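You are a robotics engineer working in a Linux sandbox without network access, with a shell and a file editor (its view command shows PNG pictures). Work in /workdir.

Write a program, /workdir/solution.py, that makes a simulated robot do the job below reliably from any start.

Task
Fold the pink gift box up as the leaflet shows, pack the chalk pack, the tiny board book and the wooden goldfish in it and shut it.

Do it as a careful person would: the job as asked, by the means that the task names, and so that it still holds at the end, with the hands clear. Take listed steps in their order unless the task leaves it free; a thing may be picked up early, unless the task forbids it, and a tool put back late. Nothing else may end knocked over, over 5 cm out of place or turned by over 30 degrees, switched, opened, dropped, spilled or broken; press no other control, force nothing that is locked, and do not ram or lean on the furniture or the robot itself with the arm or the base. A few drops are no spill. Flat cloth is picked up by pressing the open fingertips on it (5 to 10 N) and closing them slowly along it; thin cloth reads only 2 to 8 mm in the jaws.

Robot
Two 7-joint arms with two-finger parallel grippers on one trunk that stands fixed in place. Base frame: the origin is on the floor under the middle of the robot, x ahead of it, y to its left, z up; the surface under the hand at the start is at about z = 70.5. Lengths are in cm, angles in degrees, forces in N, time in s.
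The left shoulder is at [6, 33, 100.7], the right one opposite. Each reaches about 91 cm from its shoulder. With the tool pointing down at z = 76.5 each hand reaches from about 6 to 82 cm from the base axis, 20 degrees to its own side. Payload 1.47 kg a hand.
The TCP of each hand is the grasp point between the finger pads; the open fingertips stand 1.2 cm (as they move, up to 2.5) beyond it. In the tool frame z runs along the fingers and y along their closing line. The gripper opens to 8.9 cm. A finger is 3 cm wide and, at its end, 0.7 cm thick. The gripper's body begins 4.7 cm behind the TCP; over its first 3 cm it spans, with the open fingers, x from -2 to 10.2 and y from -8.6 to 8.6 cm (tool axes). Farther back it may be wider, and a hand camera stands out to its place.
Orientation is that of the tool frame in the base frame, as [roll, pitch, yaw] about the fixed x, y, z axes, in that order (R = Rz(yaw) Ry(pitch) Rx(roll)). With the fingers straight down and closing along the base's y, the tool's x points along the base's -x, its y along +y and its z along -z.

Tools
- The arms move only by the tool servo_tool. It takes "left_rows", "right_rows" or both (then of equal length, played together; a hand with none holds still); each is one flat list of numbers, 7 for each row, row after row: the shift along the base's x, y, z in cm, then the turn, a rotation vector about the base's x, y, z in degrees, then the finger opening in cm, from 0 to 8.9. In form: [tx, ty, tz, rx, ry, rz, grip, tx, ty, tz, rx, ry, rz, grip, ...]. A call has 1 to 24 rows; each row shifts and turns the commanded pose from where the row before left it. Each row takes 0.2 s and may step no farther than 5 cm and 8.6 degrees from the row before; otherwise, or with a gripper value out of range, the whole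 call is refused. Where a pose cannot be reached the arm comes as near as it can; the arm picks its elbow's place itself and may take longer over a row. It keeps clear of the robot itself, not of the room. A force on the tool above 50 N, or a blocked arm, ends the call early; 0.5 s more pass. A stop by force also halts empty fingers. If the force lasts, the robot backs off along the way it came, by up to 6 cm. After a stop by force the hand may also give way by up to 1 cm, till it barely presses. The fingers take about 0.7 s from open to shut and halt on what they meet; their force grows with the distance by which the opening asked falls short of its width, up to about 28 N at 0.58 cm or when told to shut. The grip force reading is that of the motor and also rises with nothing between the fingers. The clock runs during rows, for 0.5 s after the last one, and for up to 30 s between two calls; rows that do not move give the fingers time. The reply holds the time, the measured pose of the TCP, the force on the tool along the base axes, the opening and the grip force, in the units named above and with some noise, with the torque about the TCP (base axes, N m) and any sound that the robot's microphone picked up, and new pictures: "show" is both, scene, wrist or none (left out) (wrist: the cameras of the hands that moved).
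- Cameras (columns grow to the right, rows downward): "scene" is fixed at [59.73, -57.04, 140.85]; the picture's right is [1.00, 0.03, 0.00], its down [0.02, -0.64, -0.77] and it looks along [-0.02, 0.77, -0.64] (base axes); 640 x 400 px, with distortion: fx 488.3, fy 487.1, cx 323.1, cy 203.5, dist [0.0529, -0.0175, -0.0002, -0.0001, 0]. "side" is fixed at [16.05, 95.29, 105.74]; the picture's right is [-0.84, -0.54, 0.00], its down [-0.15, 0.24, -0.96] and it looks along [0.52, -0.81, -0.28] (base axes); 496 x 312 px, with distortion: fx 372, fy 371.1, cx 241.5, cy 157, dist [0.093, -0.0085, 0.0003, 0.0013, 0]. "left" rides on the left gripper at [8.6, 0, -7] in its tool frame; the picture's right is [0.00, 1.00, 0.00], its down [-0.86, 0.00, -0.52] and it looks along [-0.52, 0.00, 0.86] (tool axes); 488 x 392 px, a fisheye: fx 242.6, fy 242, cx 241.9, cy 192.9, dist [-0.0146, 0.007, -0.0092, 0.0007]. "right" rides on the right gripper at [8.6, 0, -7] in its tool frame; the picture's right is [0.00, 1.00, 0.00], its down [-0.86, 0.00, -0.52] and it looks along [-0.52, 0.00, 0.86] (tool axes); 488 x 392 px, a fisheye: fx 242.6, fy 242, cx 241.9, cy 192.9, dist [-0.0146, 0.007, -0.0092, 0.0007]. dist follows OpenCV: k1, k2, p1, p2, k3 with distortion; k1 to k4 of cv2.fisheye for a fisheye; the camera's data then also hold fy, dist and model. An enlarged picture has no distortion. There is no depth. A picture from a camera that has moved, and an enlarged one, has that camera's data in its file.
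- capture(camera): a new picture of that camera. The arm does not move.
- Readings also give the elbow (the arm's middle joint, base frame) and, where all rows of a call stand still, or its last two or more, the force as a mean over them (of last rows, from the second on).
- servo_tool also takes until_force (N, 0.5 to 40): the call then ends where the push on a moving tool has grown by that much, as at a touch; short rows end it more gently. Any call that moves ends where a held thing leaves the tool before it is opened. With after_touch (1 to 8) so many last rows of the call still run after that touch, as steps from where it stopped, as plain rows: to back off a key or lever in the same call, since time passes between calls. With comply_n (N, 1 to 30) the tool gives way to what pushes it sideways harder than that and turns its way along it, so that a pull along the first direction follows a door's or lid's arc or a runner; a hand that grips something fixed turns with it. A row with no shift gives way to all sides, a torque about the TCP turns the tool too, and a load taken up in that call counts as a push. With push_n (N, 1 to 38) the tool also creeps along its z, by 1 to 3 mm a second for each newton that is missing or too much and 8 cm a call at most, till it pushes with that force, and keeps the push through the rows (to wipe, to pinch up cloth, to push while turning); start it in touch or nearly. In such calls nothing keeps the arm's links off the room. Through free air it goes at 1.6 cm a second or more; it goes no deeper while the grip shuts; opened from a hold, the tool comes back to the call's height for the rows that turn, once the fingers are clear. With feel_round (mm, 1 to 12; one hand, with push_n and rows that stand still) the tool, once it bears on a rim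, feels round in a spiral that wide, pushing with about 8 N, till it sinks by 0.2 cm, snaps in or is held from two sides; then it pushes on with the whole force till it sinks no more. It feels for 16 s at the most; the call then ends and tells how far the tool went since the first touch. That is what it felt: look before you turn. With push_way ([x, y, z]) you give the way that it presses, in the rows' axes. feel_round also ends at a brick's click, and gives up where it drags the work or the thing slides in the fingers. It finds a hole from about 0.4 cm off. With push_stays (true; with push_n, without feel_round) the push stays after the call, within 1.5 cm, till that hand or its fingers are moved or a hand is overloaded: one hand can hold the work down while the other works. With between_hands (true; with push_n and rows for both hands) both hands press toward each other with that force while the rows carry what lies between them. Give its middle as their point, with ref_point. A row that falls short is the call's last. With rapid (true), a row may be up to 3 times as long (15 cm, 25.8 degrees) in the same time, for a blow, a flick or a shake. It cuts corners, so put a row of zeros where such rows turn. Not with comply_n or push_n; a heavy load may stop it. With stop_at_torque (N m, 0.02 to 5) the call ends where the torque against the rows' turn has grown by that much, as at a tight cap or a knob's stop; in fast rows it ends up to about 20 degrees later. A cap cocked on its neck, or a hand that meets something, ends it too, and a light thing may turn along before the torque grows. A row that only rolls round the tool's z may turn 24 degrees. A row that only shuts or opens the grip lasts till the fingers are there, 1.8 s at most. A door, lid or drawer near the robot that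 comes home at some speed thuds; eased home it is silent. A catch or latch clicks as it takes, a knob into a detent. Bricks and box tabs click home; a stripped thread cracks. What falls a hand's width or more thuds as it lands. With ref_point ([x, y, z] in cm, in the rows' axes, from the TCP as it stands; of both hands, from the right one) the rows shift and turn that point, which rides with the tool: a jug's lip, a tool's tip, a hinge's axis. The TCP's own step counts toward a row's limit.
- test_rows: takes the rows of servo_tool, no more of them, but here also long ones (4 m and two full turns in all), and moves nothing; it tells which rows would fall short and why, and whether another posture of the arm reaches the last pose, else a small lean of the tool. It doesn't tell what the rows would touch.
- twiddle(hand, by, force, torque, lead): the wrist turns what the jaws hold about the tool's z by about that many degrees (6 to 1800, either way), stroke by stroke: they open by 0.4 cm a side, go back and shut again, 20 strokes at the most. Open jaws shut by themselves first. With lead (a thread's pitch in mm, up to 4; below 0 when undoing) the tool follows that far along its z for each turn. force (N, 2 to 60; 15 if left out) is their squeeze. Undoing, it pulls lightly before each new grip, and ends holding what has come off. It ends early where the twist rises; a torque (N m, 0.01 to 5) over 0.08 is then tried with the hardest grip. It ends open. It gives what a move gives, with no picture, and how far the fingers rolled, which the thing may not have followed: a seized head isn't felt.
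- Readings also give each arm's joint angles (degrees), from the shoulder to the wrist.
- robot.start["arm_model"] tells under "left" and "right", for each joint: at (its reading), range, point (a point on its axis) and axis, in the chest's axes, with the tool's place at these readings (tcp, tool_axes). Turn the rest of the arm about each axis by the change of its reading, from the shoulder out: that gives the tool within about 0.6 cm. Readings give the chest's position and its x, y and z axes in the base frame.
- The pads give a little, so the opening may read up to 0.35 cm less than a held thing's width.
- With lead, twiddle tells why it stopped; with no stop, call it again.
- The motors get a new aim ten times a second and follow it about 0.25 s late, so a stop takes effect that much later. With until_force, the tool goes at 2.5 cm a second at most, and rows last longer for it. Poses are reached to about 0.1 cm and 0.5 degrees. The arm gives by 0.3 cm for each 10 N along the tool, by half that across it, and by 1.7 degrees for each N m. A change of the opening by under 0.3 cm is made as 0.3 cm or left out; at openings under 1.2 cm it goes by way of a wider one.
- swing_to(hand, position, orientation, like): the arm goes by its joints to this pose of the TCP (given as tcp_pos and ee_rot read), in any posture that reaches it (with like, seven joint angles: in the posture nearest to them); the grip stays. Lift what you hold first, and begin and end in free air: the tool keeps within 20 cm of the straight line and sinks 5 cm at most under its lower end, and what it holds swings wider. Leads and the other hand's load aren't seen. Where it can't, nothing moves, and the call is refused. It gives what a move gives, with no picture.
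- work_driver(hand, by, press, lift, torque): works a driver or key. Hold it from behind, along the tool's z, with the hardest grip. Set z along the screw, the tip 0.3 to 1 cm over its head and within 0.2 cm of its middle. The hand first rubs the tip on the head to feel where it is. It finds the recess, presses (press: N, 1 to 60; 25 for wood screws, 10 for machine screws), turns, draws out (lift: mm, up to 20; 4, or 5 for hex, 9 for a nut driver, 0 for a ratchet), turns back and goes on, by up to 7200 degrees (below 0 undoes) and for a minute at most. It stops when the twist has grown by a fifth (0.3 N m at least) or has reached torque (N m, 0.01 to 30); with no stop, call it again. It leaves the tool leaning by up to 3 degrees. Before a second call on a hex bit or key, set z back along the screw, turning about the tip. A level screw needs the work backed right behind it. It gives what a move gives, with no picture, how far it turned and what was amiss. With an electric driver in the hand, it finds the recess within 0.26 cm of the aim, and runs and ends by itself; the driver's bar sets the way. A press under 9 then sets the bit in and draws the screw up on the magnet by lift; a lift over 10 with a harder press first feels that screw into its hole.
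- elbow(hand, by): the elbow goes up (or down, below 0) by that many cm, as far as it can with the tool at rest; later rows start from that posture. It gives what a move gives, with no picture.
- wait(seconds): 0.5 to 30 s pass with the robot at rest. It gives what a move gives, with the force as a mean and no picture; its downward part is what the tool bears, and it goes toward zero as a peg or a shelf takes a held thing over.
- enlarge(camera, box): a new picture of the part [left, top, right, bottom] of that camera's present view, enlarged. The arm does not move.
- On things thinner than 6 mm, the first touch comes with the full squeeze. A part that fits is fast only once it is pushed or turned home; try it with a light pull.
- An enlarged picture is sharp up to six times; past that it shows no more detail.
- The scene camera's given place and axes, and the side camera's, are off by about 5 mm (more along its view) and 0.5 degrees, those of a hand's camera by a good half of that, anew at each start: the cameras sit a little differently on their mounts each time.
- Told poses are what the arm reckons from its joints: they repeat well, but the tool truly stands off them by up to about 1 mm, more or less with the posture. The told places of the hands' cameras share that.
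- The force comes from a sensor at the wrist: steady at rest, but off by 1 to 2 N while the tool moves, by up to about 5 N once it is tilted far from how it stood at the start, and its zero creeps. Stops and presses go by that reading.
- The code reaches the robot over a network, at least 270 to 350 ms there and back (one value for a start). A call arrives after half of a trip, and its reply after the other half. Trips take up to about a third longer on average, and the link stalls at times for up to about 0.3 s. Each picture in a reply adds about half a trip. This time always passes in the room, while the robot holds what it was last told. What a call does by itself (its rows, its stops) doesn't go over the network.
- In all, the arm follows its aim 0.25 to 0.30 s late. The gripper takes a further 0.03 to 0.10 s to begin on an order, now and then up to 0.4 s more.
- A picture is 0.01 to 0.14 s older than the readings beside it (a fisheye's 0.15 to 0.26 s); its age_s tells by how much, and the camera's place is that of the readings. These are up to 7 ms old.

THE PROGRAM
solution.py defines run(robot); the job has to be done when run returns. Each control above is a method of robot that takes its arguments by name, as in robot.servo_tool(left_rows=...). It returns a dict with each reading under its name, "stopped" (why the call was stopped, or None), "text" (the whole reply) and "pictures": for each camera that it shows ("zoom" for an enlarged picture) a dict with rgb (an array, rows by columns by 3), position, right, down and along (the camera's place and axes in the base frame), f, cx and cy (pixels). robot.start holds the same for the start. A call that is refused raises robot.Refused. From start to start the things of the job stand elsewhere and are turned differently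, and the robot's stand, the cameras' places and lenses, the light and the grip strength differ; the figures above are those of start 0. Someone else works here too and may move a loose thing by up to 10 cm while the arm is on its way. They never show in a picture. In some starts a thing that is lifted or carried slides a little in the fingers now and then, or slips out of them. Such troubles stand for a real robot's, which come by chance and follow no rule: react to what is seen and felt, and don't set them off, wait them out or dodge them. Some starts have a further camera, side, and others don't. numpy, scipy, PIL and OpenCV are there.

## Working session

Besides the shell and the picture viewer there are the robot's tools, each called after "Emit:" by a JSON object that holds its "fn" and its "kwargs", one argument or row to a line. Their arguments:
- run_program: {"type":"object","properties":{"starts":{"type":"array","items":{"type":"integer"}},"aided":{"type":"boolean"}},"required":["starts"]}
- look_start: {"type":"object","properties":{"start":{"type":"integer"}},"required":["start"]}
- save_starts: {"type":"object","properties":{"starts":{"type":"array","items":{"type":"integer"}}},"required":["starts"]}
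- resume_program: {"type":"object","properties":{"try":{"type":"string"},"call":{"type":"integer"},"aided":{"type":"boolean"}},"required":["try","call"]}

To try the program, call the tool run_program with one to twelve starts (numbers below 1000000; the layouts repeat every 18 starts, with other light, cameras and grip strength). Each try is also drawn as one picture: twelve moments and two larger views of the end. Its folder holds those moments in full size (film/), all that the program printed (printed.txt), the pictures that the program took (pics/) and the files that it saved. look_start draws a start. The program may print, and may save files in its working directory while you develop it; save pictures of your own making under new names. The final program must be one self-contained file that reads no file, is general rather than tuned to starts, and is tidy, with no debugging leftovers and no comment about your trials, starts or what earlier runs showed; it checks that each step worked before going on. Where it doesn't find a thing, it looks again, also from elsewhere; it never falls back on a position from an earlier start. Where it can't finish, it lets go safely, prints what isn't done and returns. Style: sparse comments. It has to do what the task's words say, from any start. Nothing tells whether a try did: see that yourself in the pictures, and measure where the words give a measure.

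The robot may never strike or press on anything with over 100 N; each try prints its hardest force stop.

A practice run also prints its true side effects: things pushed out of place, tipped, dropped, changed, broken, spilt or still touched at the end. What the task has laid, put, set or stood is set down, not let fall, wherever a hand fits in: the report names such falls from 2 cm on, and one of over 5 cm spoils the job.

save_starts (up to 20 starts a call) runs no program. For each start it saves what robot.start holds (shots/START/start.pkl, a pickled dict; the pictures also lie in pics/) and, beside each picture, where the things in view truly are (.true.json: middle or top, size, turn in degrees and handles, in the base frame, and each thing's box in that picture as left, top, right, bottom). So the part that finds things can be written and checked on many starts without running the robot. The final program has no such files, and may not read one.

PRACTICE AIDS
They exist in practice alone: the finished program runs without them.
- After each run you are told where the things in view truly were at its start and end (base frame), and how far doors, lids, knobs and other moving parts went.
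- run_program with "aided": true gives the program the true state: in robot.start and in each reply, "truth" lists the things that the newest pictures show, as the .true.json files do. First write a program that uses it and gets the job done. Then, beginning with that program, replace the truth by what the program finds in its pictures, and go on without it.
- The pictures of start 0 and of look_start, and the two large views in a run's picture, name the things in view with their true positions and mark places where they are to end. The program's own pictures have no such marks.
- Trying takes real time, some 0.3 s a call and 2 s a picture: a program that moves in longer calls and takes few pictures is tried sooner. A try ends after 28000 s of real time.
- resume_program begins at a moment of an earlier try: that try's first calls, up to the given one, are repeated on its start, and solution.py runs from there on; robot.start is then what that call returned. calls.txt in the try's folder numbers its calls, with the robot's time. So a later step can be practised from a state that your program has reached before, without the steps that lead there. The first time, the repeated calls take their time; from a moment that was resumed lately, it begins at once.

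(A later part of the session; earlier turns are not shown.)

```bash
cd /workdir; wc -l src/*.py; cat src/a_core.py
```

```text
  393 src/a_core.py
  179 src/b_sight.py
  161 src/b_tfit.py
  232 src/c_ways.py
  559 src/d_ops.py
  236 src/e_main.py
  146 src/z_dev.py
 1906 total
"""Fold the pink mailer box, pack the three toys from the tray in it and shut it."""
import re
from collections import namedtuple
from contextlib import suppress

import cv2
import numpy as np
from scipy.spatial.transform import Rotation

TABLE = 70.5
TRAY = 71.1
CARD = 0.28
TOYS = {"chalk pack": (7.5, 4.2, 1.6), "tiny board book": (5.2, 5.2, 1.7), "wooden goldfish": (6.7, 3.6, 1.6)}
HAND = {1: "left", -1: "right"}
U, V, Z = np.eye(3)
FLIP = np.diag([1.0, -1.0, 1.0])
CAMERA = np.array([8.6, 0, -7])


class Failed(Exception):
    pass


class OutOfReach(Failed):
    pass


# ---------------------------------------------------------------- geometry

def vec(*values):
    return np.array(values, float)


def unit(v):
    return v / np.linalg.norm(v)


def sind(a):
    return np.sin(np.radians(a))


def cosd(a):
    return np.cos(np.radians(a))


def wrap(a):
    return (a + 180) % 360 - 180


def azimuth(v):
    return np.degrees(np.arctan2(v[1], v[0]))


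def heading(a):
    return vec(cosd(a), sind(a), 0)


def rot(v):
    return cv2.Rodrigues(np.radians(np.asarray(v, float)))[0]


def rotvec(R):
    return np.degrees(Rotation.from_matrix(R).as_rotvec())


def span(a, b, step):
    return np.linspace(a, b, int(np.ceil(abs(b - a) / step)) + 1)


def tool(yaw, lean=0.0, toward=0.0):
    """Fingers down, camera side at azimuth yaw, the wrist leaning toward an azimuth."""
    return rot(lean * heading(toward + 90)) @ rot(yaw * Z) @ np.diag([1.0, -1.0, -1.0])


def tilt_of(R):
    size = np.hypot(R[0, 2], R[1, 2])
    return vec(R[1, 2], -R[0, 2], 0) / max(size, 1e-9) * np.degrees(np.arctan2(size, -R[2, 2]))


def yaw_of(R):
    return azimuth((R[0, 0] - R[1, 1], R[1, 0] + R[0, 1]))


def tip_length(grip):
    """How far the fingertips stand beyond the TCP."""
    return np.sqrt(5.5 ** 2 - (grip / 2 - 0.9) ** 2) - 2.99


def tips_at(point, R, grip, pad=None):
    """The pose with the fingertips at a point: their middle, or the pad on the side `pad`."""
    side = 0 if pad is None else np.sign(R[:, 1] @ pad) * grip / 2
    return point - R @ vec(0, side, tip_length(grip)), R, grip


def tips_of(pose):
    return pose[0] + pose[1][:, 2] * tip_length(pose[2])


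def opened(pose, grip):
    return pose[0], pose[1], grip


def shifted(pose, by):
    return pose[0] + by, pose[1], pose[2]


def backed(pose, by):
    return shifted(pose, -by * pose[1][:, 2])


# ---------------------------------------------------------------- the blank

def _both(half):
    return half + [(u, -v) for u, v in reversed(half) if v]


def _panels():
    """name: (parent, point on the crease, crease axis, outline); u runs to the lid, v to the left."""
    notch = [(-11.15 + 1.05 * cosd(a), 1.05 * sind(a)) for a in (90, 60, 30, 0)]
    corner = [(24.65 + 2.1 * sind(a), 5.1 + 2.1 * cosd(a)) for a in (0, 22.5, 45, 67.5, 90)]
    ear = [(5.68, 8.5), (5.68, 13.0), (6.1, 13.42), (9.38, 13.42), (10.73, 10.95), (10.93, 8.5)]
    inner = [(-5.15, 15.31), (-4.85, 20.82), (-3.85, 20.82), (-3.65, 21.1), (-2.05, 21.1), (-1.85, 20.82)]
    panels = {
        "floor": (None, None, None, _both([(-5.4, 8.83), (5.4, 8.83)])),
        "front": ("floor", -5.4 * U, V, _both([(-5.4, 8.5), (-11.15, 8.5)] + notch)),
        "back": ("floor", 5.4 * U, -V, _both([(5.4, 8.5), (11.2, 8.5)])),
        "lid": ("back", 11.2 * U, -V, _both([(11.2, 7.82), (21.55, 7.82)])),
        "flap": ("lid", 21.55 * U, -V, _both([(21.55, 7.2)] + corner)),
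    }
    for s, name in HAND.items():
        for part, parent, crease, outline in (
                ("front ear", "front", 8.5, [(-u, v) for u, v in ear]),
                ("back ear", "back", 8.5, ear),
                ("wing", "lid", 7.82, [(11.35, 7.82), (11.6, 8.8), (12.3, 9.85), (13.9, 11.35), (15.9, 12.55),
                                       (19.38, 12.55), (20.97, 7.82)]),
                ("outer", "floor", 8.83, [(-5.53, 8.83), (-5.53, 14.65), (5.53, 14.65), (5.53, 8.83)]),
                ("top", name + " outer", 14.65, [(-5.15, 14.65), (-5.15, 15.31), (5.15, 15.31), (5.15, 14.65)]),
                ("inner", name + " top", 15.31, inner + [(-u, v) for u, v in inner[::-1]])):
            panels[name + " " + part] = (parent, s * crease * V, s * U, [(u, s * v) for u, v in outline])
    return panels


def _rim(outline, step):
    corners = np.c_[outline, np.zeros(len(outline))]
    return np.concatenate([np.linspace(a, b, int(np.linalg.norm(b - a) / step) + 1, endpoint=False)
                           for a, b in zip(corners, np.roll(corners, -1, 0))])


PANELS = _panels()
RIMS = {name: _rim(panel[3], 2.0) for name, panel in PANELS.items()}


def panel_frames(angles):
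    """For each panel, the turn and shift that take the flat blank's (u, v, 0) to its middle plane in the box frame."""
    frames = {}
    for name, (parent, point, axis, _) in PANELS.items():
        R, t = frames[name] = frames.get(parent, (np.eye(3), CARD / 2 * Z))
        if angles.get(name):
            Q = rot(axis * angles[name])
            frames[name] = R @ Q, t + R @ (point - Q @ point)
    return frames


def outside_at(name, angles, u, v):
    """A point on a panel's outer face, and the panel's axes."""
    R, t = panel_frames(angles)[name]
    return t + R @ vec(u, v, -CARD / 2), R


class Box:
    def __init__(self, x, y, yaw, angles=()):
        self.place = vec(x, y, yaw)
        self.angles = dict.fromkeys(PANELS, 0.0) | dict(angles)

    @property
    def centre(self):
        return vec(*self.place[:2], TABLE)

    @property
    def axes(self):
        return rot(self.place[2] * Z)

    def point(self, p):
        return self.centre + np.asarray(p) @ self.axes.T

    def local(self, points):
        return (points - self.centre) @ self.axes

    def outline(self):
        """Points along the edges of all panels, in the box frame."""
        return np.concatenate([t + RIMS[name] @ R.T for name, (R, t) in panel_frames(self.angles).items()])

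    def world(self, way, side=1):
        """Poses planned in the box frame for its left side, in the base frame for the given side."""
        M = np.eye(3) if side > 0 else FLIP
        return [(self.point(M @ p), self.axes @ M @ R @ M, g) for p, R, g in way]


# ---------------------------------------------------------------- the arms

class Arm:
    GIRTH = vec(8, 8, 9, 9, 8, 6, 4.5, 6)

    def __init__(self, start, name):
        model, chest = start["arm_model"][name], vec(*start["chest position"])
        self.sign = 1 if name == "right" else -1
        self.at, self.limits = np.array(model["at"]), np.array(model["range"])
        self.points = np.array(model["point"]) + chest
        self.axes = np.array([unit(vec(*a)) for a in model["axis"]])
        self.tcp = np.array(model["tcp"]) + chest
        self.R = Rotation.from_matrix(np.array(model["tool_axes"]).T).as_matrix()
        self.shoulder = self.points[0]

    def twist(self, p, R):
        """The camera side's azimuth, counted from the direction in which the arm stretches."""
        return wrap(yaw_of(R) - azimuth(p - self.shoulder))

    def forward(self, q):
        R, t, points, axes = np.tile(np.eye(3), (len(q), 1, 1)), np.zeros((len(q), 3)), [], []
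        for p, a, turn in zip(self.points, self.axes, np.radians(q - self.at).T):
            points.append(R @ p + t)
            axes.append(R @ a)
            R = R @ Rotation.from_rotvec(np.outer(turn, a)).as_matrix()
            t = points[-1] - R @ p
        return R @ self.tcp + t, R @ self.R, np.stack(points, 1), np.stack(axes, 1)

    def solve(self, poses, spare=1.0):
        """Elbow-up joint angles for each pose, kept `spare` from their limits, and by how much they miss it."""
        p, R = np.array([pose[0] for pose in poses]), np.array([pose[1] for pose in poses])
        q = np.array([(self.sign * azimuth(a - self.shoulder), 25, 0, 100, 0, 50, -self.sign * self.twist(a, b))
                      for a, b in zip(p, R)])
        low, high = self.limits.T + [[spare], [-spare]]
        free = np.ones((len(q), 1, 7))
        for i in range(24):
            x, Q, points, axes = self.forward(q)
            miss = np.c_[(p - x) / 30, Rotation.from_matrix(R @ Q.mT).as_rotvec()][..., None]
            J = np.concatenate([np.cross(axes, x[:, None] - points) / 30, axes], 2).mT * free
            ease = -np.radians(q * [0, 0, 0.5 * (i < 12), 0, 0, 0, 0])[..., None]
            damping = (1e-4 + 0.02 * miss.mT @ miss) * np.eye(6)
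            step = np.degrees(J.mT @ np.linalg.solve(J @ J.mT + damping, miss - J @ ease) + ease)[..., 0]
            step /= np.maximum(1, np.abs(step).max(1, keepdims=True) / 20)
            q = np.clip(q + step, low, high)
            free = ((low < q) & (q < high) | (i < 12))[:, None]
        return q, 30 * np.linalg.norm(miss[..., 0], axis=1)

    def shortfall(self, poses, margin=1.0):
        """Zero for each pose that the arm reaches with `margin` cm and some degrees in each joint to spare."""
        farther = [(p + margin * unit(p - 15 * R[:, 2] - self.shoulder), R) for p, R, _ in poses]
        wound = np.abs([self.twist(p, R) for p, R in farther]) - 168 + 4 * margin
        across = [21 + 1.6 * margin - np.linalg.norm((p - 20 * R[:, 2] - FLIP @ self.shoulder)[:2]) for p, R, _ in poses]
        q, miss = self.solve(farther, 1 + 3 * margin)
        folded = 19.7 + 1.4 * margin - np.linalg.norm(self.forward(q)[2][:, 5] - self.shoulder, axis=1)
        return np.maximum(0, [miss - 0.1, wound / 5, across, folded]).sum(0)

    def balls(self, poses):
        """For each pose, the middles of balls of radius GIRTH that stand for the arm and its hand."""
        p, R, joints, _ = self.forward(self.solve(poses)[0])
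        shoulder, elbow, wrist = joints[:, 0], joints[:, 3], joints[:, 5]
        return np.stack([(shoulder + elbow) / 2, elbow, 0.65 * elbow + 0.35 * wrist, 0.3 * elbow + 0.7 * wrist,
                         wrist, joints[:, 6], p - 9 * R[..., 2], p + R @ CAMERA], 1)


class Robot:
    """Collects the hands' ways, as lists of (TCP, axes, opening), and plays them in as few calls as it can."""

    def __init__(self, robot):
        self.api, self.reading = robot, robot.start
        self.arms = {s: Arm(robot.start, name) for s, name in HAND.items()}
        self.queue = {s: [] for s in HAND}
        self.sent = {s: self.measured(s) for s in HAND}
        self.carrying, self.clicks = False, 0

    def call(self, control, **arguments):
        try:
            self.reading = getattr(self.api, control)(**arguments)
        except self.api.Refused as why:
            raise Failed("%s is refused: %s" % (control, why))
        self.clicks += "".join(re.findall("heard:.*", self.reading["text"])).count("click")
        return self.reading

    def measured(self, s):
        r, name = self.reading, HAND[s]
        R = Rotation.from_euler("xyz", r[name + "_ee_rot"], degrees=True).as_matrix()
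        return vec(*r[name + "_tcp_pos"]), R, float(np.clip(r[name + "_grip_width"], 0, 8.9))

    def aim(self, s):
        return self.queue[s][-1] if self.queue[s] else self.sent[s]

    def pose(self, s):
        self.play()
        return self.measured(s)

    def force(self, s):
        self.play()
        return vec(*self.reading.get(HAND[s] + "_mean force", self.reading[HAND[s] + "_wrist_force"]))

    def crowding(self, s, poses, others):
        """Zero for each pose in which this arm keeps well clear of the other one in all of its poses."""
        mine, theirs = self.arms[s].balls(poses), self.arms[-s].balls(others)
        gaps = np.linalg.norm(mine[:, None, :, None] - theirs[:, None], axis=-1) - Arm.GIRTH - Arm.GIRTH[:, None]
        return np.maximum(0, 7 - gaps.min((1, 2, 3)))

    def move(self, s, way, step=3.0, turn=7.0, rest=0, together=False, **options):
        """A move with options of the servo tool is played at once; it returns whether until_force ended it."""
        if options or self.queue[-s] and not together:
            self.play()
        for p1, R1, g1 in way:
            p, R, g = self.aim(s)
            spin = rotvec(R1 @ R.T)
            n = max(1, int(np.ceil(max(np.linalg.norm(p1 - p) / step, np.linalg.norm(spin) / turn) - 1e-6)))
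            self.queue[s] += [(p + (p1 - p) * f, rot(spin * f) @ R, g + (g1 - g) * f) for f in np.arange(1, n + 1) / n]
        self.queue[s] += [self.aim(s)] * rest
        return bool(options) and self.play(**options)

    def play(self, show="none", **options):
        count = max(map(len, self.queue.values()))
        ways = {s: way + way[-1:] * (count - len(way)) for s, way in self.queue.items() if way}
        self.queue, first = {s: [] for s in HAND}, 0
        while first < count:
            last, rows = min(count, first + 24), {}
            for s, way in ways.items():
                steps = [[*(b[0] - a[0]), *rotvec(b[1] @ a[1].T), b[2]] for a, b in zip([self.sent[s]] + way[first:], way[first:last])]
                rows[HAND[s] + "_rows"] = np.ravel(steps).round(5).tolist()
            reply = self.call("servo_tool", **rows, **options, **({"show": show} if last == count and show != "none" else {}))
            why = reply["stopped"] or ""
            short = [s for s in ways if HAND[s] + " hand out of reach" in reply["text"]]
            for s, way in ways.items():
                self.sent[s] = opened(self.measured(s), way[last - 1][2]) if why or s in short else way[last - 1]
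            for s in short:
                if not why and np.linalg.norm(self.sent[s][0] - ways[s][last - 1][0]) > 1.2:
                    raise OutOfReach("the %s hand can't reach" % HAND[s])
            if "left the tool" in why and not self.carrying or short and not why:
                done = min(first + int(re.search(r"row (\d+)", why + " row 24").group(1)), last) - bool(why)
                for s, way in ways.items():
                    self.move(s, way[done:], 4.5, 8.4, together=True)
                return self.play(show, **options)
            if why and "until_force" in options and not re.search("limit|blocked|left the tool", why):
                return True
            if why:
                raise Failed(why.split(" (the readings")[0])
            first = last
        return False

    def stay(self, s, rows, **options):
        return self.move(s, [], rest=rows, **options)

    def grip(self, s, opening, step=9.0):
        self.move(s, [opened(self.aim(s), g) for g in span(self.aim(s)[2], opening, step)[1:]], rest=2)

    def wait(self, seconds):
        self.play()
        self.call("wait", seconds=seconds)

    def settle(self, *hands, show="none"):
        """In free air a hand is where it is told to be, whatever a push or a stop has added to its aim."""
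        for s in hands:
            self.stay(s, 2, together=True)
        self.play(show)
        self.sent.update({s: opened(self.measured(s), self.sent[s][2]) for s in hands})

    def raise_elbow(self, s):
        sag = self.arms[s].balls([self.pose(s)])[0, 1, 2] - self.reading[HAND[s] + "_elbow"][2]
        if sag > 3 or abs(self.reading[HAND[s] + "_joint angles"][2]) > 45:
            with suppress(Failed):
                self.call("elbow", hand=HAND[s], by=float(max(sag, 0) + 4))

    def straighten(self, s, pose=None, limit=40):
        """Takes the arm back to its elbow-up posture if it has wandered off; only well clear of things."""
        p, R, _ = pose or self.pose(s)
        natural, miss = self.arms[s].solve([(p, R)])
        if miss[0] < 0.1 and np.abs(natural[0] - self.reading[HAND[s] + "_joint angles"]).max() > limit:
            with suppress(Failed):
                self.call("swing_to", hand=HAND[s], position=p.tolist(), like=natural[0].tolist(),
                          orientation=Rotation.from_matrix(R).as_euler("xyz", degrees=True).tolist())
                self.settle(s)

    def glide(self, s, pose, together=False):
        """A move in free air: it rises early, sinks late and turns the wrist the way round in which it has room."""
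        arm, ends = self.arms[s], (self.aim(s), pose)
        (a, b), (tilt0, tilt1) = map(tips_of, ends), (tilt_of(end[1]) for end in ends)
        twist0, twist1 = (arm.twist(tips_of(end), end[1]) for end in ends)
        roll = -arm.sign * self.reading[HAND[s] + "_joint angles"][6]
        if not self.queue[s] and abs(roll) > 120 and abs(twist0 - roll) > 270:
            twist0 += 360 * np.sign(roll)
        corner = vec(*min(a, b, key=lambda point: point[2])[:2], max(a[2], b[2]))
        length = 2 * max(np.linalg.norm(corner - a), np.linalg.norm(corner - b))
        sweep = twist1 - twist0 + azimuth(b - arm.shoulder) - azimuth(a - arm.shoulder)
        n, way = int(max(length / 4.6, np.hypot(np.linalg.norm(tilt1 - tilt0), sweep) / 7.3)) + 1, []
        for f in np.arange(1, n + 1) / n:
            point = (1 - f) ** 2 * a + 2 * f * (1 - f) * corner + f ** 2 * b
            yaw = azimuth(point - arm.shoulder) + twist0 + (twist1 - twist0) * f
            way.append(tips_at(point, rot(tilt0 + (tilt1 - tilt0) * f) @ tool(yaw), ends[0][2] + (pose[2] - ends[0][2]) * f))
        self.move(s, way, step=4.95, turn=8.55, together=together)
```

```bash
cd /workdir; cat src/d_ops.py
```

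```text
# ---------------------------------------------------------------- looking, holding and shifting the box

DOWN = [0, 0, -1]


class Bench:
    def __init__(self, robot):
        self.bot = Robot(robot)
        self.mounts = {s: np.zeros(6) for s in HAND}
        self.box = self.room = None
        self.before, self.seated, self.tolerated, self.caution = {}, set(), {}, 0.0
        self.holder, self.held_at, self.pressing = None, None, False

    def go(self, s, way, **options):
        return self.bot.move(s, self.box.world(way, s), **options)

    def glide(self, s, pose, **options):
        self.bot.glide(s, self.box.world([pose], s)[0], **options)

    def planned(self, s):
        p, R, grip = self.bot.aim(s)
        M = np.eye(3) if s > 0 else FLIP
        return M @ self.box.local(p), M @ self.box.axes.T @ R @ M, grip

    def reaches(self, s, way, box=None, margin=0.7):
        return not self.bot.arms[s].shortfall((box or self.box).world(way, s), margin).any()

    def enter(self, s, pose, by, side):
        """Brings the hand from free air to `by` short of the pose."""
        far, near = porch(pose, by, side)
        way = self.box.world([far, near, pose], s)
        if self.holder is None and self.bot.crowding(-s, [self.bot.aim(-s)], way).any():
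            self.stand_back(-s, way)
        self.glide(s, far)
        self.go(s, [near])

    def leave(self, s, by, side):
        far, near = porch(self.planned(s), by, side)
        self.go(s, [near], step=2.0)
        self.go(s, [far], step=3.5)
        self.bot.raise_elbow(s)

    def lift(self, s, by):
        self.bot.move(s, [shifted(self.bot.aim(s), by * Z)], step=0.5)

    # looking

    def views(self, *hands):
        self.bot.settle(*hands, show="wrist")
        return [View(self.bot.reading["pictures"][HAND[s]], self.mounts[s], self.bot.measured(-s)) for s in hands]

    def outlook(self, s, choices=USUAL, height=33.0, away=21.0, box=None, others=None):
        """The first of these sides from which the hand can look at the box with ease, clear of the other arm."""
        poses = (box or self.box).world([look_pose(around, height, away + more, askew)
                                         for more in (0, 8, 16) for around in choices for askew in (0, 30)], s)
        wound = np.abs([self.bot.arms[s].twist(p, R) for p, R, _ in poses]) - 135
        crowded = self.bot.crowding(s, poses, others or [self.bot.aim(-s)])
        return poses[np.argmin(self.bot.arms[s].shortfall(poses, 2.0) + np.maximum(0, wound) / 10 + crowded)]

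    def go_to_look(self, s, pose):
        """The pose is high above everything, so that an arm that falls short of it can change its posture there."""
        if np.linalg.norm(pose[0] - self.bot.aim(s)[0]) > 2.5:
            self.bot.play()
            try:
                self.bot.glide(s, pose)
                self.bot.play()
            except OutOfReach:
                if tips_of(self.bot.aim(s))[2] < TABLE + 20:
                    raise
            self.bot.straighten(s, pose)

    def stand_back(self, s, others, box=None):
        self.go_to_look(s, self.outlook(s, box=box, others=others + [self.bot.aim(-s)]))

    def look_from(self, poses):
        with suppress(OutOfReach):
            for s in HAND:
                self.bot.glide(s, poses[s], together=True)
            self.bot.play()
        for s in HAND:
            with suppress(OutOfReach):
                self.go_to_look(s, poses[s])
            self.bot.straighten(s, poses[s])
        return self.views(1, -1)

    def survey(self):
        """Finds the blank and what lies round it, and calibrates the hands' cameras on the blank."""
        for x, y in ((54, 38), (46, 48), (62, 28), (54, 38)):
            wide = self.look_from({s: (vec(x, y if s > 0 else y - 55, TABLE + 37), tool(70 * s), 8.9) for s in HAND})
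            place = find_blank(wide)
            if place is None:
                continue
            self.box, views = Box(*place), wide[:]
            for choices, height, away in (((65, 80, 50, 95), 23.0, 23.0), (USUAL, 33.0, 21.0)):
                left = self.outlook(1, choices, height, away)
                views += self.look_from({1: left, -1: self.outlook(-1, choices, height, away, others=[left])})
            if calibrate(self.box, [Silhouette(view) for view in views], self.mounts) < 0.025:
                self.room = Room(wide, self.box.place)
                return wide
            for mount in self.mounts.values():
                mount[:] = 0
        raise Failed("the flat box isn't to be seen")

    def expect(self, angles):
        """What a step is to change; the next look starts from these angles and searches them anew."""
        self.before = {name: self.box.angles[name] for name in angles} | self.before
        self.box.angles.update(angles)

    def update(self, views):
        """Fits the box to new pictures; returns whether they show it."""
        silhouettes, angles = [Silhouette(view) for view in views], self.box.angles
        springy = ["lid", "flap"] + ["back"] * (len(self.seated) < 2) + ["front"] * (len(self.seated) < 2 and self.held_at is not CLAMP)
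        springy += [HAND[s] + " " + part for s in HAND if s not in self.seated for part in ("outer", "top", "inner")]
        loose = {name: 4 for name in springy if angles[name]} | dict.fromkeys(self.before, 25)
        box = fit_box(self.box, silhouettes, loose)
        if any(abs(box.angles[name] - angles[name]) > 9 for name in self.before):
            box = best_of([box, fit_box(Box(*self.box.place, angles | self.before), silhouettes, loose)], silhouettes)
        if max(silhouette.mismatch(box) for silhouette in silhouettes) > 0.025:
            box = best_of([box, fit_box(search_box(self.box, silhouettes), silhouettes, dict.fromkeys(loose, 25))], silhouettes)
            if max(silhouette.mismatch(box) for silhouette in silhouettes) > 0.06:
                return False
        self.box, self.before = box, {}
        return True

    def look(self):
        free = sorted((s for s in HAND if s != self.holder), key=lambda s: tips_of(self.bot.aim(s))[2])
        for choices, height in ((USUAL, 33.0), ((75, 60, 90, 45), 38.0), ((150, 165, 110, 200), 38.0)):
            for s in free:
                self.go_to_look(s, self.outlook(s, choices, height))
            if self.update(self.views(*free)):
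                return
        raise Failed("the box isn't to be seen")

    # holding

    def holds(self, s, hold):
        if self.holder == s and self.held_at is hold:
            return True
        self.let_go()
        return False

    def now_holding(self, s, hold):
        self.holder, self.held_at, meant = s, hold, self.planned(s)[0]
        self.look()
        if np.linalg.norm((self.planned(s)[0] - meant)[:2]) > 2.0:
            raise Failed("the box isn't where it was")

    def hold_down(self, s, hold, force):
        if self.holds(s, hold):
            return
        self.enter(s, shifted(hold.pose, 2 * Z), 2.5, hold.side)
        if self.go(s, [shifted(hold.pose, 2 * Z), shifted(hold.pose, 0.3 * Z)], step=1.0, until_force=8):
            raise Failed("the fingers meet something above the card")
        self.bot.stay(s, 10, push_n=force, push_way=DOWN, push_stays=True)
        slack = self.bot.force(s) * (1, 1, 0) / 35
        if np.linalg.norm(slack) > 0.05:
            self.bot.move(s, [shifted(self.bot.aim(s), slack)], rest=3, push_n=force, push_way=DOWN, push_stays=True)
        self.now_holding(s, hold)

    def pinch(self, s, pose, opening, side):
        """Takes a panel by its faces; the pose's own opening is its thickness."""
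        self.enter(s, opened(pose, opening), 7, side)
        if self.go(s, [opened(pose, opening)], step=1.5, until_force=8):
            raise Failed("the fingers meet something on their way in")
        self.bot.grip(s, pose[2] + 1.1, step=0.6)
        self.bot.grip(s, 0.0)
        self.bot.stay(s, 1)
        if not -0.2 < self.bot.pose(s)[2] - pose[2] < 0.4:
            raise Failed("the card isn't between the fingers")

    def clamp(self, s, hold):
        if self.holds(s, hold):
            return
        angles = self.box.angles
        pose = lid_grip(angles["back"], angles["lid"], 35) if hold is LID_CLAMP else hold.pose
        self.pinch(s, pose, min(8.5, hold.opening + 0.15 * min(20, abs(90 - angles["front"]))), hold.side)
        if hold is CLAMP:
            angles["front"] = 90
        self.now_holding(s, hold)

    def press(self):
        if not self.pressing:
            self.bot.stay(self.holder, 7, push_n=9, push_way=DOWN, push_stays=True)
        self.pressing = True

    def ease(self):
        """Takes the downward push off without letting go."""
        if self.pressing:
            self.lift(self.holder, 0.03 * max(0, self.bot.force(self.holder)[2]) + 0.05)
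            self.bot.settle(self.holder)
        self.pressing = False

    def let_go(self):
        s, hold = self.holder, self.held_at
        if s is None:
            return
        self.ease()
        self.holder = self.held_at = None
        if hold.opening:
            self.bot.grip(s, 4.0)
            self.leave(s, 8, hold.side)
        else:
            self.lift(s, 1.5)
            self.leave(s, 4, hold.side)
            self.bot.settle(s)

    def retreat(self):
        """Takes both hands off the box, whatever they were doing."""
        self.bot.carrying = False
        for s in sorted(HAND, key=lambda s: s == self.holder):
            for back in (8, 0):
                try:
                    self.back_off(s, back)
                    break
                except Failed:
                    self.bot.sent[s] = self.bot.measured(s)
            if tips_of(self.bot.measured(s))[2] > TABLE + 20:
                self.bot.straighten(s)

    def back_off(self, s, by):
        if s == self.holder:
            self.let_go()
        elif tips_of(self.bot.pose(s))[2] < TABLE + HIGH - 1:
            width = self.bot.pose(s)[2]
            if self.bot.aim(s)[2] < width - 0.1:
                self.bot.grip(s, min(8.9, width + 2.5))
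            self.leave(s, by, ABOVE)
        self.bot.settle(s)

    # shifting

    def plan(self, needs, sides, slack=0.0):
        """The working side and the place to which the box has to go first, if any."""
        now, outline = self.box.place, self.box.outline()

        def lack(s, place):
            reach = needs.lack_of_reach(s, place[None], self.bot.arms, self.caution)
            return (needs.lack_of_room(s, place[None], self.room, 0) + 3 * reach)[0]

        here = {s: lack(s, now) for s in sides}
        if min(here.values()) <= self.tolerated.get((needs, sides), 0) + slack:
            return min(sides, key=here.get), None
        places = np.array([(self.room.edge + x, y, yaw) for x in np.arange(1.5, 15) for y in range(4, 42, 2) for yaw in range(-48, 55, 6)])
        least = min(0.8, self.room.clearance(self.box.point(outline)).min())
        crowded = sum(np.maximum(0, wanted - self.room.clearance(placed(outline, now + (places - now) * f)).min(1))
                      for f, wanted in ((0.25, least), (0.5, least), (0.75, least), (1, 2.0)))
        effort = np.linalg.norm(places[:, :2] - now[:2], axis=1) / 20 + (abs(places[:, 2] - now[2]) + abs(places[:, 2] - 5)) / 80
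        best = (np.inf, None, None)
        for s in sides:
            cost = effort + 0.5 * sides.index(s) + 5 * (crowded + needs.lack_of_room(s, places, self.room, 1))
            for batch in np.array_split(np.argsort(cost)[:1600], 20):
                if cost[batch[0]] >= best[0]:
                    break
                total = cost[batch] + 5 * needs.lack_of_reach(s, places[batch], self.bot.arms, 1 + self.caution)
                if total.min() < best[0]:
                    best = (total.min(), s, places[batch[total.argmin()]])
        _, s, goal = best
        there = lack(s, goal)
        self.tolerated[needs, sides] = there + 0.5 * (there > 0)
        arrived = np.abs((goal - now) / (0.7, 0.7, 3)).max() < 1
        return s, goal if there < here[s] - 0.1 and not arrived else None

    def bring(self, needs, *sides):
        """Shifts the box to where both hands can do a step; returns the side that is to work."""
        for slack in (0, 0.2, 0.7, 1.5):
            s, goal = self.plan(needs, sides, slack)
            if goal is None:
                return s
            if self.box.angles["front"] < 60:
                self.drag(goal)
            else:
                usual = SIDE_CLAMP if len(self.seated) == 2 else CLAMP
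                options = [(self.holder, self.held_at)] + [(-s, hold) for hold in needs.holds] + [(1, usual), (-1, usual)]
                able = ((h, hold) for h, hold in options
                        if h and hold.opening and all(self.reaches(h, entered([hold.pose], 8, hold.side), box) for box in (self.box, Box(*goal))))
                self.clamp(*next(able, (1, usual)))
                self.slide(goal)
            self.look()
        raise Failed("the box doesn't go where it is needed")

    def take_along(self, goal, **options):
        """The holding hand takes the box to the goal, turning it early; the other one keeps out of the way."""
        s, start = self.holder, self.box.place
        way = [Box(*(start + (goal - start) * (f, f, min(1, 2 * f)))).world([self.planned(s)], s)[0] for f in span(0, 1, 0.25)[1:]]
        self.stand_back(-s, way, Box(*goal))
        self.bot.move(s, way, **options)
        self.box.place = goal

    def slide(self, goal):
        """Once it can hold toys the box is borne a little; pressed on the table it would judder and let them creep."""
        borne = 0.3 * (len(self.seated) == 2)
        self.ease()
        self.lift(self.holder, borne)
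        self.take_along(goal, step=1.2, turn=3.5)
        self.lift(self.holder, -borne)

    def drag(self, goal):
        """Where four panels meet, the fingertips can turn the flat blank, too; they slip a little and go beyond the goal."""
        self.let_go()
        self.hold_down(1, DRAG, 12)
        way = goal - self.box.place
        beyond = np.r_[way[:2] * (0.25 + 0.4 / max(1.0, np.linalg.norm(way[:2]))), 0.3 * way[2]]
        self.take_along(goal + beyond, step=0.9, turn=3, rest=2, push_n=12, push_way=DOWN, push_stays=True)
        self.box.place = goal


# ---------------------------------------------------------------- the steps of the job

# Where across the box each toy is let down, and where the first two are pushed: just clear of the lid's wings.
SLOTS = {"chalk pack": 2.9, "tiny board book": -2.4, "wooden goldfish": 0.65}
ASIDE = {"chalk pack": 4.85, "tiny board book": -4.05}


class Job(Bench):
    def __init__(self, robot):
        super().__init__(robot)
        self.toys, self.packed, self.shutter = {}, {}, None

    def angle(self, *parts, side=None):
        return sum(self.box.angles[HAND[side] + " " + part if side else part] for part in parts)

    def expect_side(self, s, **angles):
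        self.expect({HAND[s] + " " + part.replace("_", " "): angle for part, angle in angles.items()})

    def fold_front(self):
        s = self.bring(FOR_FRONT, -1, 1)
        self.hold_down(-s, HOLD_MIDDLE, 22)
        first = max(0, self.angle("front") - 20)
        outside = shifted(front_way(first), -2 * U)
        self.expect({"front": 81})
        self.enter(s, outside, 2, LOW)
        self.go(s, [outside] + [front_way(a) for a in span(first, 148, 6)], step=0.8, rest=2)
        self.bot.wait(4)
        self.go(s, [front_way(a) for a in span(148, 68, 10)], step=1.2)
        self.leave(s, 5, LOW)

    def prise_lid(self, force):
        """Lifts the lid by friction on its wing's edge until its crease keeps a bend."""
        def push(lid):
            return dict(push_n=force, push_way=(self.box.axes @ (-rot(-lid * V) @ WING_OUTWARD * (1, s, 1))).tolist())

        s = self.bring(FOR_BACK, 1, -1)
        self.hold_down(-s, HOLD_MIDDLE, 22)
        beside = prise_way(0, -0.8)
        self.enter(s, shifted(beside, 0.7 * Z), 0, LOW)
        if not self.go(s, [shifted(beside, -0.8 * Z)], step=0.15, until_force=2.5):
            raise Failed("the fingers don't find the table")
        off = (self.planned(s)[0] - beside[0])[2] * Z - 0.03 * Z
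        self.expect({"lid": 13})
        self.go(s, [shifted(prise_way(0, past), off) for past in (-0.8, 0.3)], step=0.2)
        self.bot.stay(s, 6, **push(0))
        self.bot.sent[s] = self.box.world([prise_way(0, 0.3)], s)[0]
        for lid in (0, 17, 34):
            self.go(s, [prise_way(lid + more, 0.3) for more in (8.5, 17)], step=0.3, **push(lid + 8.5))
            if np.linalg.norm(self.bot.force(s)) < 2:
                break
        self.go(s, [shifted(self.planned(s), 3.5 * WING_OUTWARD)], step=0.6)
        self.leave(s, 0, LOW + 4 * Z)

    def lift_back(self):
        s = self.bring(FOR_BACK, 1, -1)
        self.hold_down(-s, HOLD_FLOOR, 22)
        back, lid = self.angle("back"), self.angle("lid")
        way = [back_lift_way(a, lid + min(20, (a - back) * 4 / 3)) for a in span(back, 63, 3)]
        outside = shifted(way[0], 2.5 * V)
        self.expect({"back": 27, "lid": 16})
        self.enter(s, shifted(outside, 1.5 * Z), 0, LOW)
        self.go(s, [outside, way[0]], step=0.5)
        self.go(s, way, step=1.6, rest=2)
        self.go(s, way[:len(way) // 4:-2], step=2.2)
        self.go(s, [shifted(self.planned(s), 5 * V)])
        self.leave(s, 0, LOW + 9 * Z)

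    def push_back(self, top):
        """First by the flap's edge, where the fingers get behind; once the wall stands, low down and far over."""
        s = self.bring(FOR_BACK, 1, -1)
        self.hold_down(-s, HOLD_SIDE, 26)
        back, lid = self.angle("back"), self.angle("lid")
        if back < 60:
            keys = [(back, lid, 23.5, 0), (60, lid + 15, 24.0, 0), (98, lid + 15, 24.0, 0), (112, lid + 6, 16, 6)]
        else:
            keys = [(back, lid, 12, max(15, 115 - back - lid)), (100, lid, 12, 15)]
        way = [back_way(*key) for key in between(keys + [(122, lid, 12, 10), (top, lid - 6, 11.6, 5)], 7)]
        self.expect({"back": 86, "lid": lid})
        entry = back_entry(back, lid) if back < 60 else shifted(way[0], 3 * U)
        self.enter(s, entry, 0, LOW + 6 * Z if back < 40 else ABOVE)
        self.go(s, [entry], step=2.0)
        self.go(s, way, step=1.6, rest=2)
        self.bot.wait(10)
        self.go(s, [back_way(*key) for key in between([(top, lid - 6, 11.6, 5), (110, lid, 12, 10), (68, lid, 12, 24)], 5)], step=1.3)
        self.leave(s, 0, ABOVE)

    def steady(self, needs, *sides):
        s = self.bring(needs, *sides)
        self.clamp(-s, *needs.holds)
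        self.press()
        return s

    def unfolded_ears(self, s):
        return [wall for wall in ("back", "front") if self.angle(wall + " ear", side=s) < 76]

    def fold_ears(self, s, top):
        self.steady(FOR_EARS, s)
        for wall in self.unfolded_ears(s):
            lean, first = self.angle(wall), self.angle(wall + " ear", side=s) - 20
            self.expect({HAND[s] + " " + wall + " ear": 89, "back": self.angle("back")})
            self.enter(s, ear_way(wall, lean, first), 7, BESIDE)
            self.go(s, [ear_way(wall, lean, first)], step=1.5)
            self.go(s, [ear_way(wall, lean, b) for b in span(first, top, 9)], step=0.8, rest=8)
            self.go(s, [ear_way(wall, lean, b) for b in span(top, 65, 14)], step=1.2)
            self.leave(s, 8, BESIDE)

    def square_lid(self, more):
        """Stands the back wall upright and straightens the lid, so that neither is in the side wall's way."""
        s = self.steady(FOR_SQUARING, 1, -1)
        now = self.angle("back"), self.angle("lid")
        over = 98 + more * (now[0] < 82), -20 - more * (sum(now) > 92)
        self.expect({"back": 84, "lid": -2})
        self.pinch(s, lid_grip(*now), 7.0, ABOVE)
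        self.go(s, [opened(lid_grip(*key, slant=12 + more), 0.0) for key in between([now, over], 10)], step=0.5, turn=2.5, rest=12)
        self.go(s, [opened(lid_grip(88, -3), 0.0)], step=0.5, turn=2.5, rest=1)
        self.bot.grip(s, 5.0)
        self.leave(s, 9, ABOVE)

    def get_under_side(self, s, pose, height):
        """The holding hand tips the box, so that the other one gets a finger under the side."""
        self.ease()
        self.enter(s, shifted(pose, 2.4 * V), 5, BESIDE)
        self.go(s, [shifted(pose, 2.4 * V)], step=1.2)
        level, pivot = self.planned(-s), (9.0 if self.angle("outer", side=-s) > 60 else 20.8) * V
        tip = rot(-np.degrees(height / (20.8 + pivot[1])) * U)
        self.go(-s, [(pivot + tip @ (level[0] - pivot), tip @ level[1], 0.0)], step=0.3, turn=1)
        blocked = self.go(s, [pose], step=0.5, until_force=5)
        if blocked:
            self.go(s, [shifted(pose, 2.4 * V)], step=1.2)
        self.go(-s, [level], step=0.3, turn=1)
        if blocked:
            raise Failed("the finger doesn't get under the side")
        self.press()

    def raise_side(self, s, attempt):
        if attempt:
            self.let_go()
        self.steady(FOR_SIDE, s)
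        a, b = self.angle("outer", side=s), self.angle("top", "inner", side=s)
        keys = [(a - 8, b, 2.0)] + [key for key in SIDE_KEYS if key[0] > a + 5 or key[1] > 100] if a > 12 else SIDE_KEYS
        way = [side_way(*key) for key in between(keys, 7)]
        self.expect_side(s, outer=50, top=42, inner=12)
        if a > 12:
            self.enter(s, shifted(way[0], V), 5, BESIDE)
            self.go(s, [shifted(way[0], V), way[0]], step=0.9)
        else:
            self.get_under_side(s, way[0], 3.2 + 0.7 * attempt)
        self.go(s, way, step=0.9)
        self.go(s, [shifted(self.planned(s), vec(0, v, 5)) for v in (3, 14)], step=1.5)
        self.leave(s, 0, BESIDE)

    def lock_side(self, s, attempt):
        """Rolls the inner wall over the ears; while the fingers hold the double wall, the palm presses its tabs home."""
        self.steady(FOR_SIDE, s)
        a, b = self.angle("outer", side=s), self.angle("top", "inner", side=s) + 3
        standing, clicks = a > 80 and b > 160, self.bot.clicks
        self.expect_side(s, outer=90, top=88, inner=92)
        if standing:
            self.enter(s, opened(side_fork_way(90, 180), 3.2), 6, BESIDE)
            self.go(s, [opened(side_fork_way(90, 180), 3.2)], step=1.0)
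        else:
            keys = [(a - 25, min(b, 60)), (a, min(b, 60)), (90, 75)]
            self.enter(s, side_fork_way(*keys[0]), 5, BESIDE)
            self.go(s, [side_fork_way(*key) for key in between(keys)], step=0.8)
            self.go(s, [side_fork_way(90, x) for x in span(75, 165, 4.5)], step=0.45)
        for _ in range(4):
            caught = self.bot.clicks > clicks + 1
            for x in (172, 180):
                self.go(s, [side_fork_way(90, x)], rest=2)
            self.bot.stay(s, 15, push_n=26 + 2 * attempt, push_way=DOWN)
            self.lift(s, 1.4)
            self.bot.grip(s, 2.2)
            self.bot.settle(s)
            if caught:
                break
        self.bot.grip(s, 3.0)
        self.leave(s, 8, BESIDE)
        if self.bot.clicks > clicks + 1 or standing and attempt > 1:
            self.seated.add(s)
            self.box.angles.update({HAND[s] + " top": 90, HAND[s] + " inner": 90, "back": 89})
            self.before = {HAND[s] + " outer": a}

    def fold_wing(self, s, top):
        self.bring(FOR_WING, s)
        self.clamp(-s, LID_CLAMP)
        back, lid, first = self.angle("back"), self.angle("lid"), self.angle("wing", side=s) - 25
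        self.expect_side(s, wing=91)
        self.enter(s, wing_way(back, lid, first), 7, BESIDE)
        self.go(s, [wing_way(back, lid, first)], step=1.5)
        self.go(s, [wing_way(back, lid, b) for b in span(first, top, 9)], step=0.8, rest=12)
        self.go(s, [wing_way(back, lid, b) for b in span(top, 65, 14)], step=1.2)
        self.leave(s, 8, BESIDE)
        self.go_to_look(s, self.outlook(s))
        self.let_go()

    def bend_flap(self, top):
        s = self.steady(FOR_FLAP, -1, 1)
        back, lid, now = self.angle("back"), self.angle("lid"), self.angle("flap")
        self.expect({"flap": 47, "lid": lid})
        self.pinch(s, flap_grip(back, lid, now), 6.0, BESIDE)
        self.go(s, [opened(flap_grip(back, lid, f), 0.0) for f in span(now, top, 5)], turn=5.5, rest=10)
        self.go(s, [opened(flap_grip(back, lid, f), 0.0) for f in span(top, top - 44, 7)])
        self.bot.grip(s, 2.0)
        self.leave(s, 9, BESIDE)

    def back_up(self, s):
        """The fingers stand behind the back wall, so that the box can't give way."""
        self.let_go()
        self.look()
        self.enter(s, shifted(BACKING.pose, 2 * U), 6, BESIDE)
        self.go(s, [shifted(BACKING.pose, 2 * U), shifted(BACKING.pose, 0.6 * U)], step=1.5)
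        self.go(s, [BACKING.pose], step=0.3)
        self.now_holding(s, BACKING)

    def tuck(self, s, more):
        """Brings the lid down with its flap held in, until the flap is inside the front wall."""
        self.back_up(-s)
        lid, flap = self.angle("lid"), self.angle("flap")
        keys = bending_keys(lid, flap)
        keys += [np.add(key, (more * (key[0] > 70), more, 0, 0)) for key in TUCK_KEYS if key[0] > keys[-1][0] + 3]
        way = [tuck_way(*key) for key in between(keys, 4)]
        self.expect({"flap": 97, "lid": 80})
        self.enter(s, way[0], 4.5, ABOVE)
        self.go(s, [backed(way[0], 1.2)], step=1.5)
        self.go(s, way, step=0.45, turn=3.5, rest=1)
        self.go(s, [lid_way(*key) for key in between(LID_KEYS, 5)], step=0.45, turn=3.5, rest=2)
        self.lift(s, 1.5)
        self.leave(s, 0, ABOVE)

    def press_lid(self, s, force):
        self.let_go()
        self.expect({"flap": 88, "lid": 91})
        self.enter(s, shifted(LID_PRESS, 4 * Z), 0, ABOVE)
        self.go(s, [shifted(LID_PRESS, -0.3 * Z)], step=0.3, until_force=force - 1)
        self.bot.stay(s, 10, push_n=force, push_way=DOWN)
        self.lift(s, 2)
        self.leave(s, 0, ABOVE)

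    def tucked(self):
        return self.angle("lid") > 70 and self.angle("flap") > 70

    def shut(self, attempt):
        """Once the lid is coming down, nothing is left to take the box by, and it stays where it is."""
        if self.angle("lid") < 20 or self.shutter is None:
            self.shutter = self.bring(FOR_SHUTTING, 1, -1)
        if not self.tucked():
            self.tuck(self.shutter, min(3, 1.5 * attempt))
            self.look()
        if self.tucked():
            self.press_lid(self.shutter, 10 + 2 * attempt)
```

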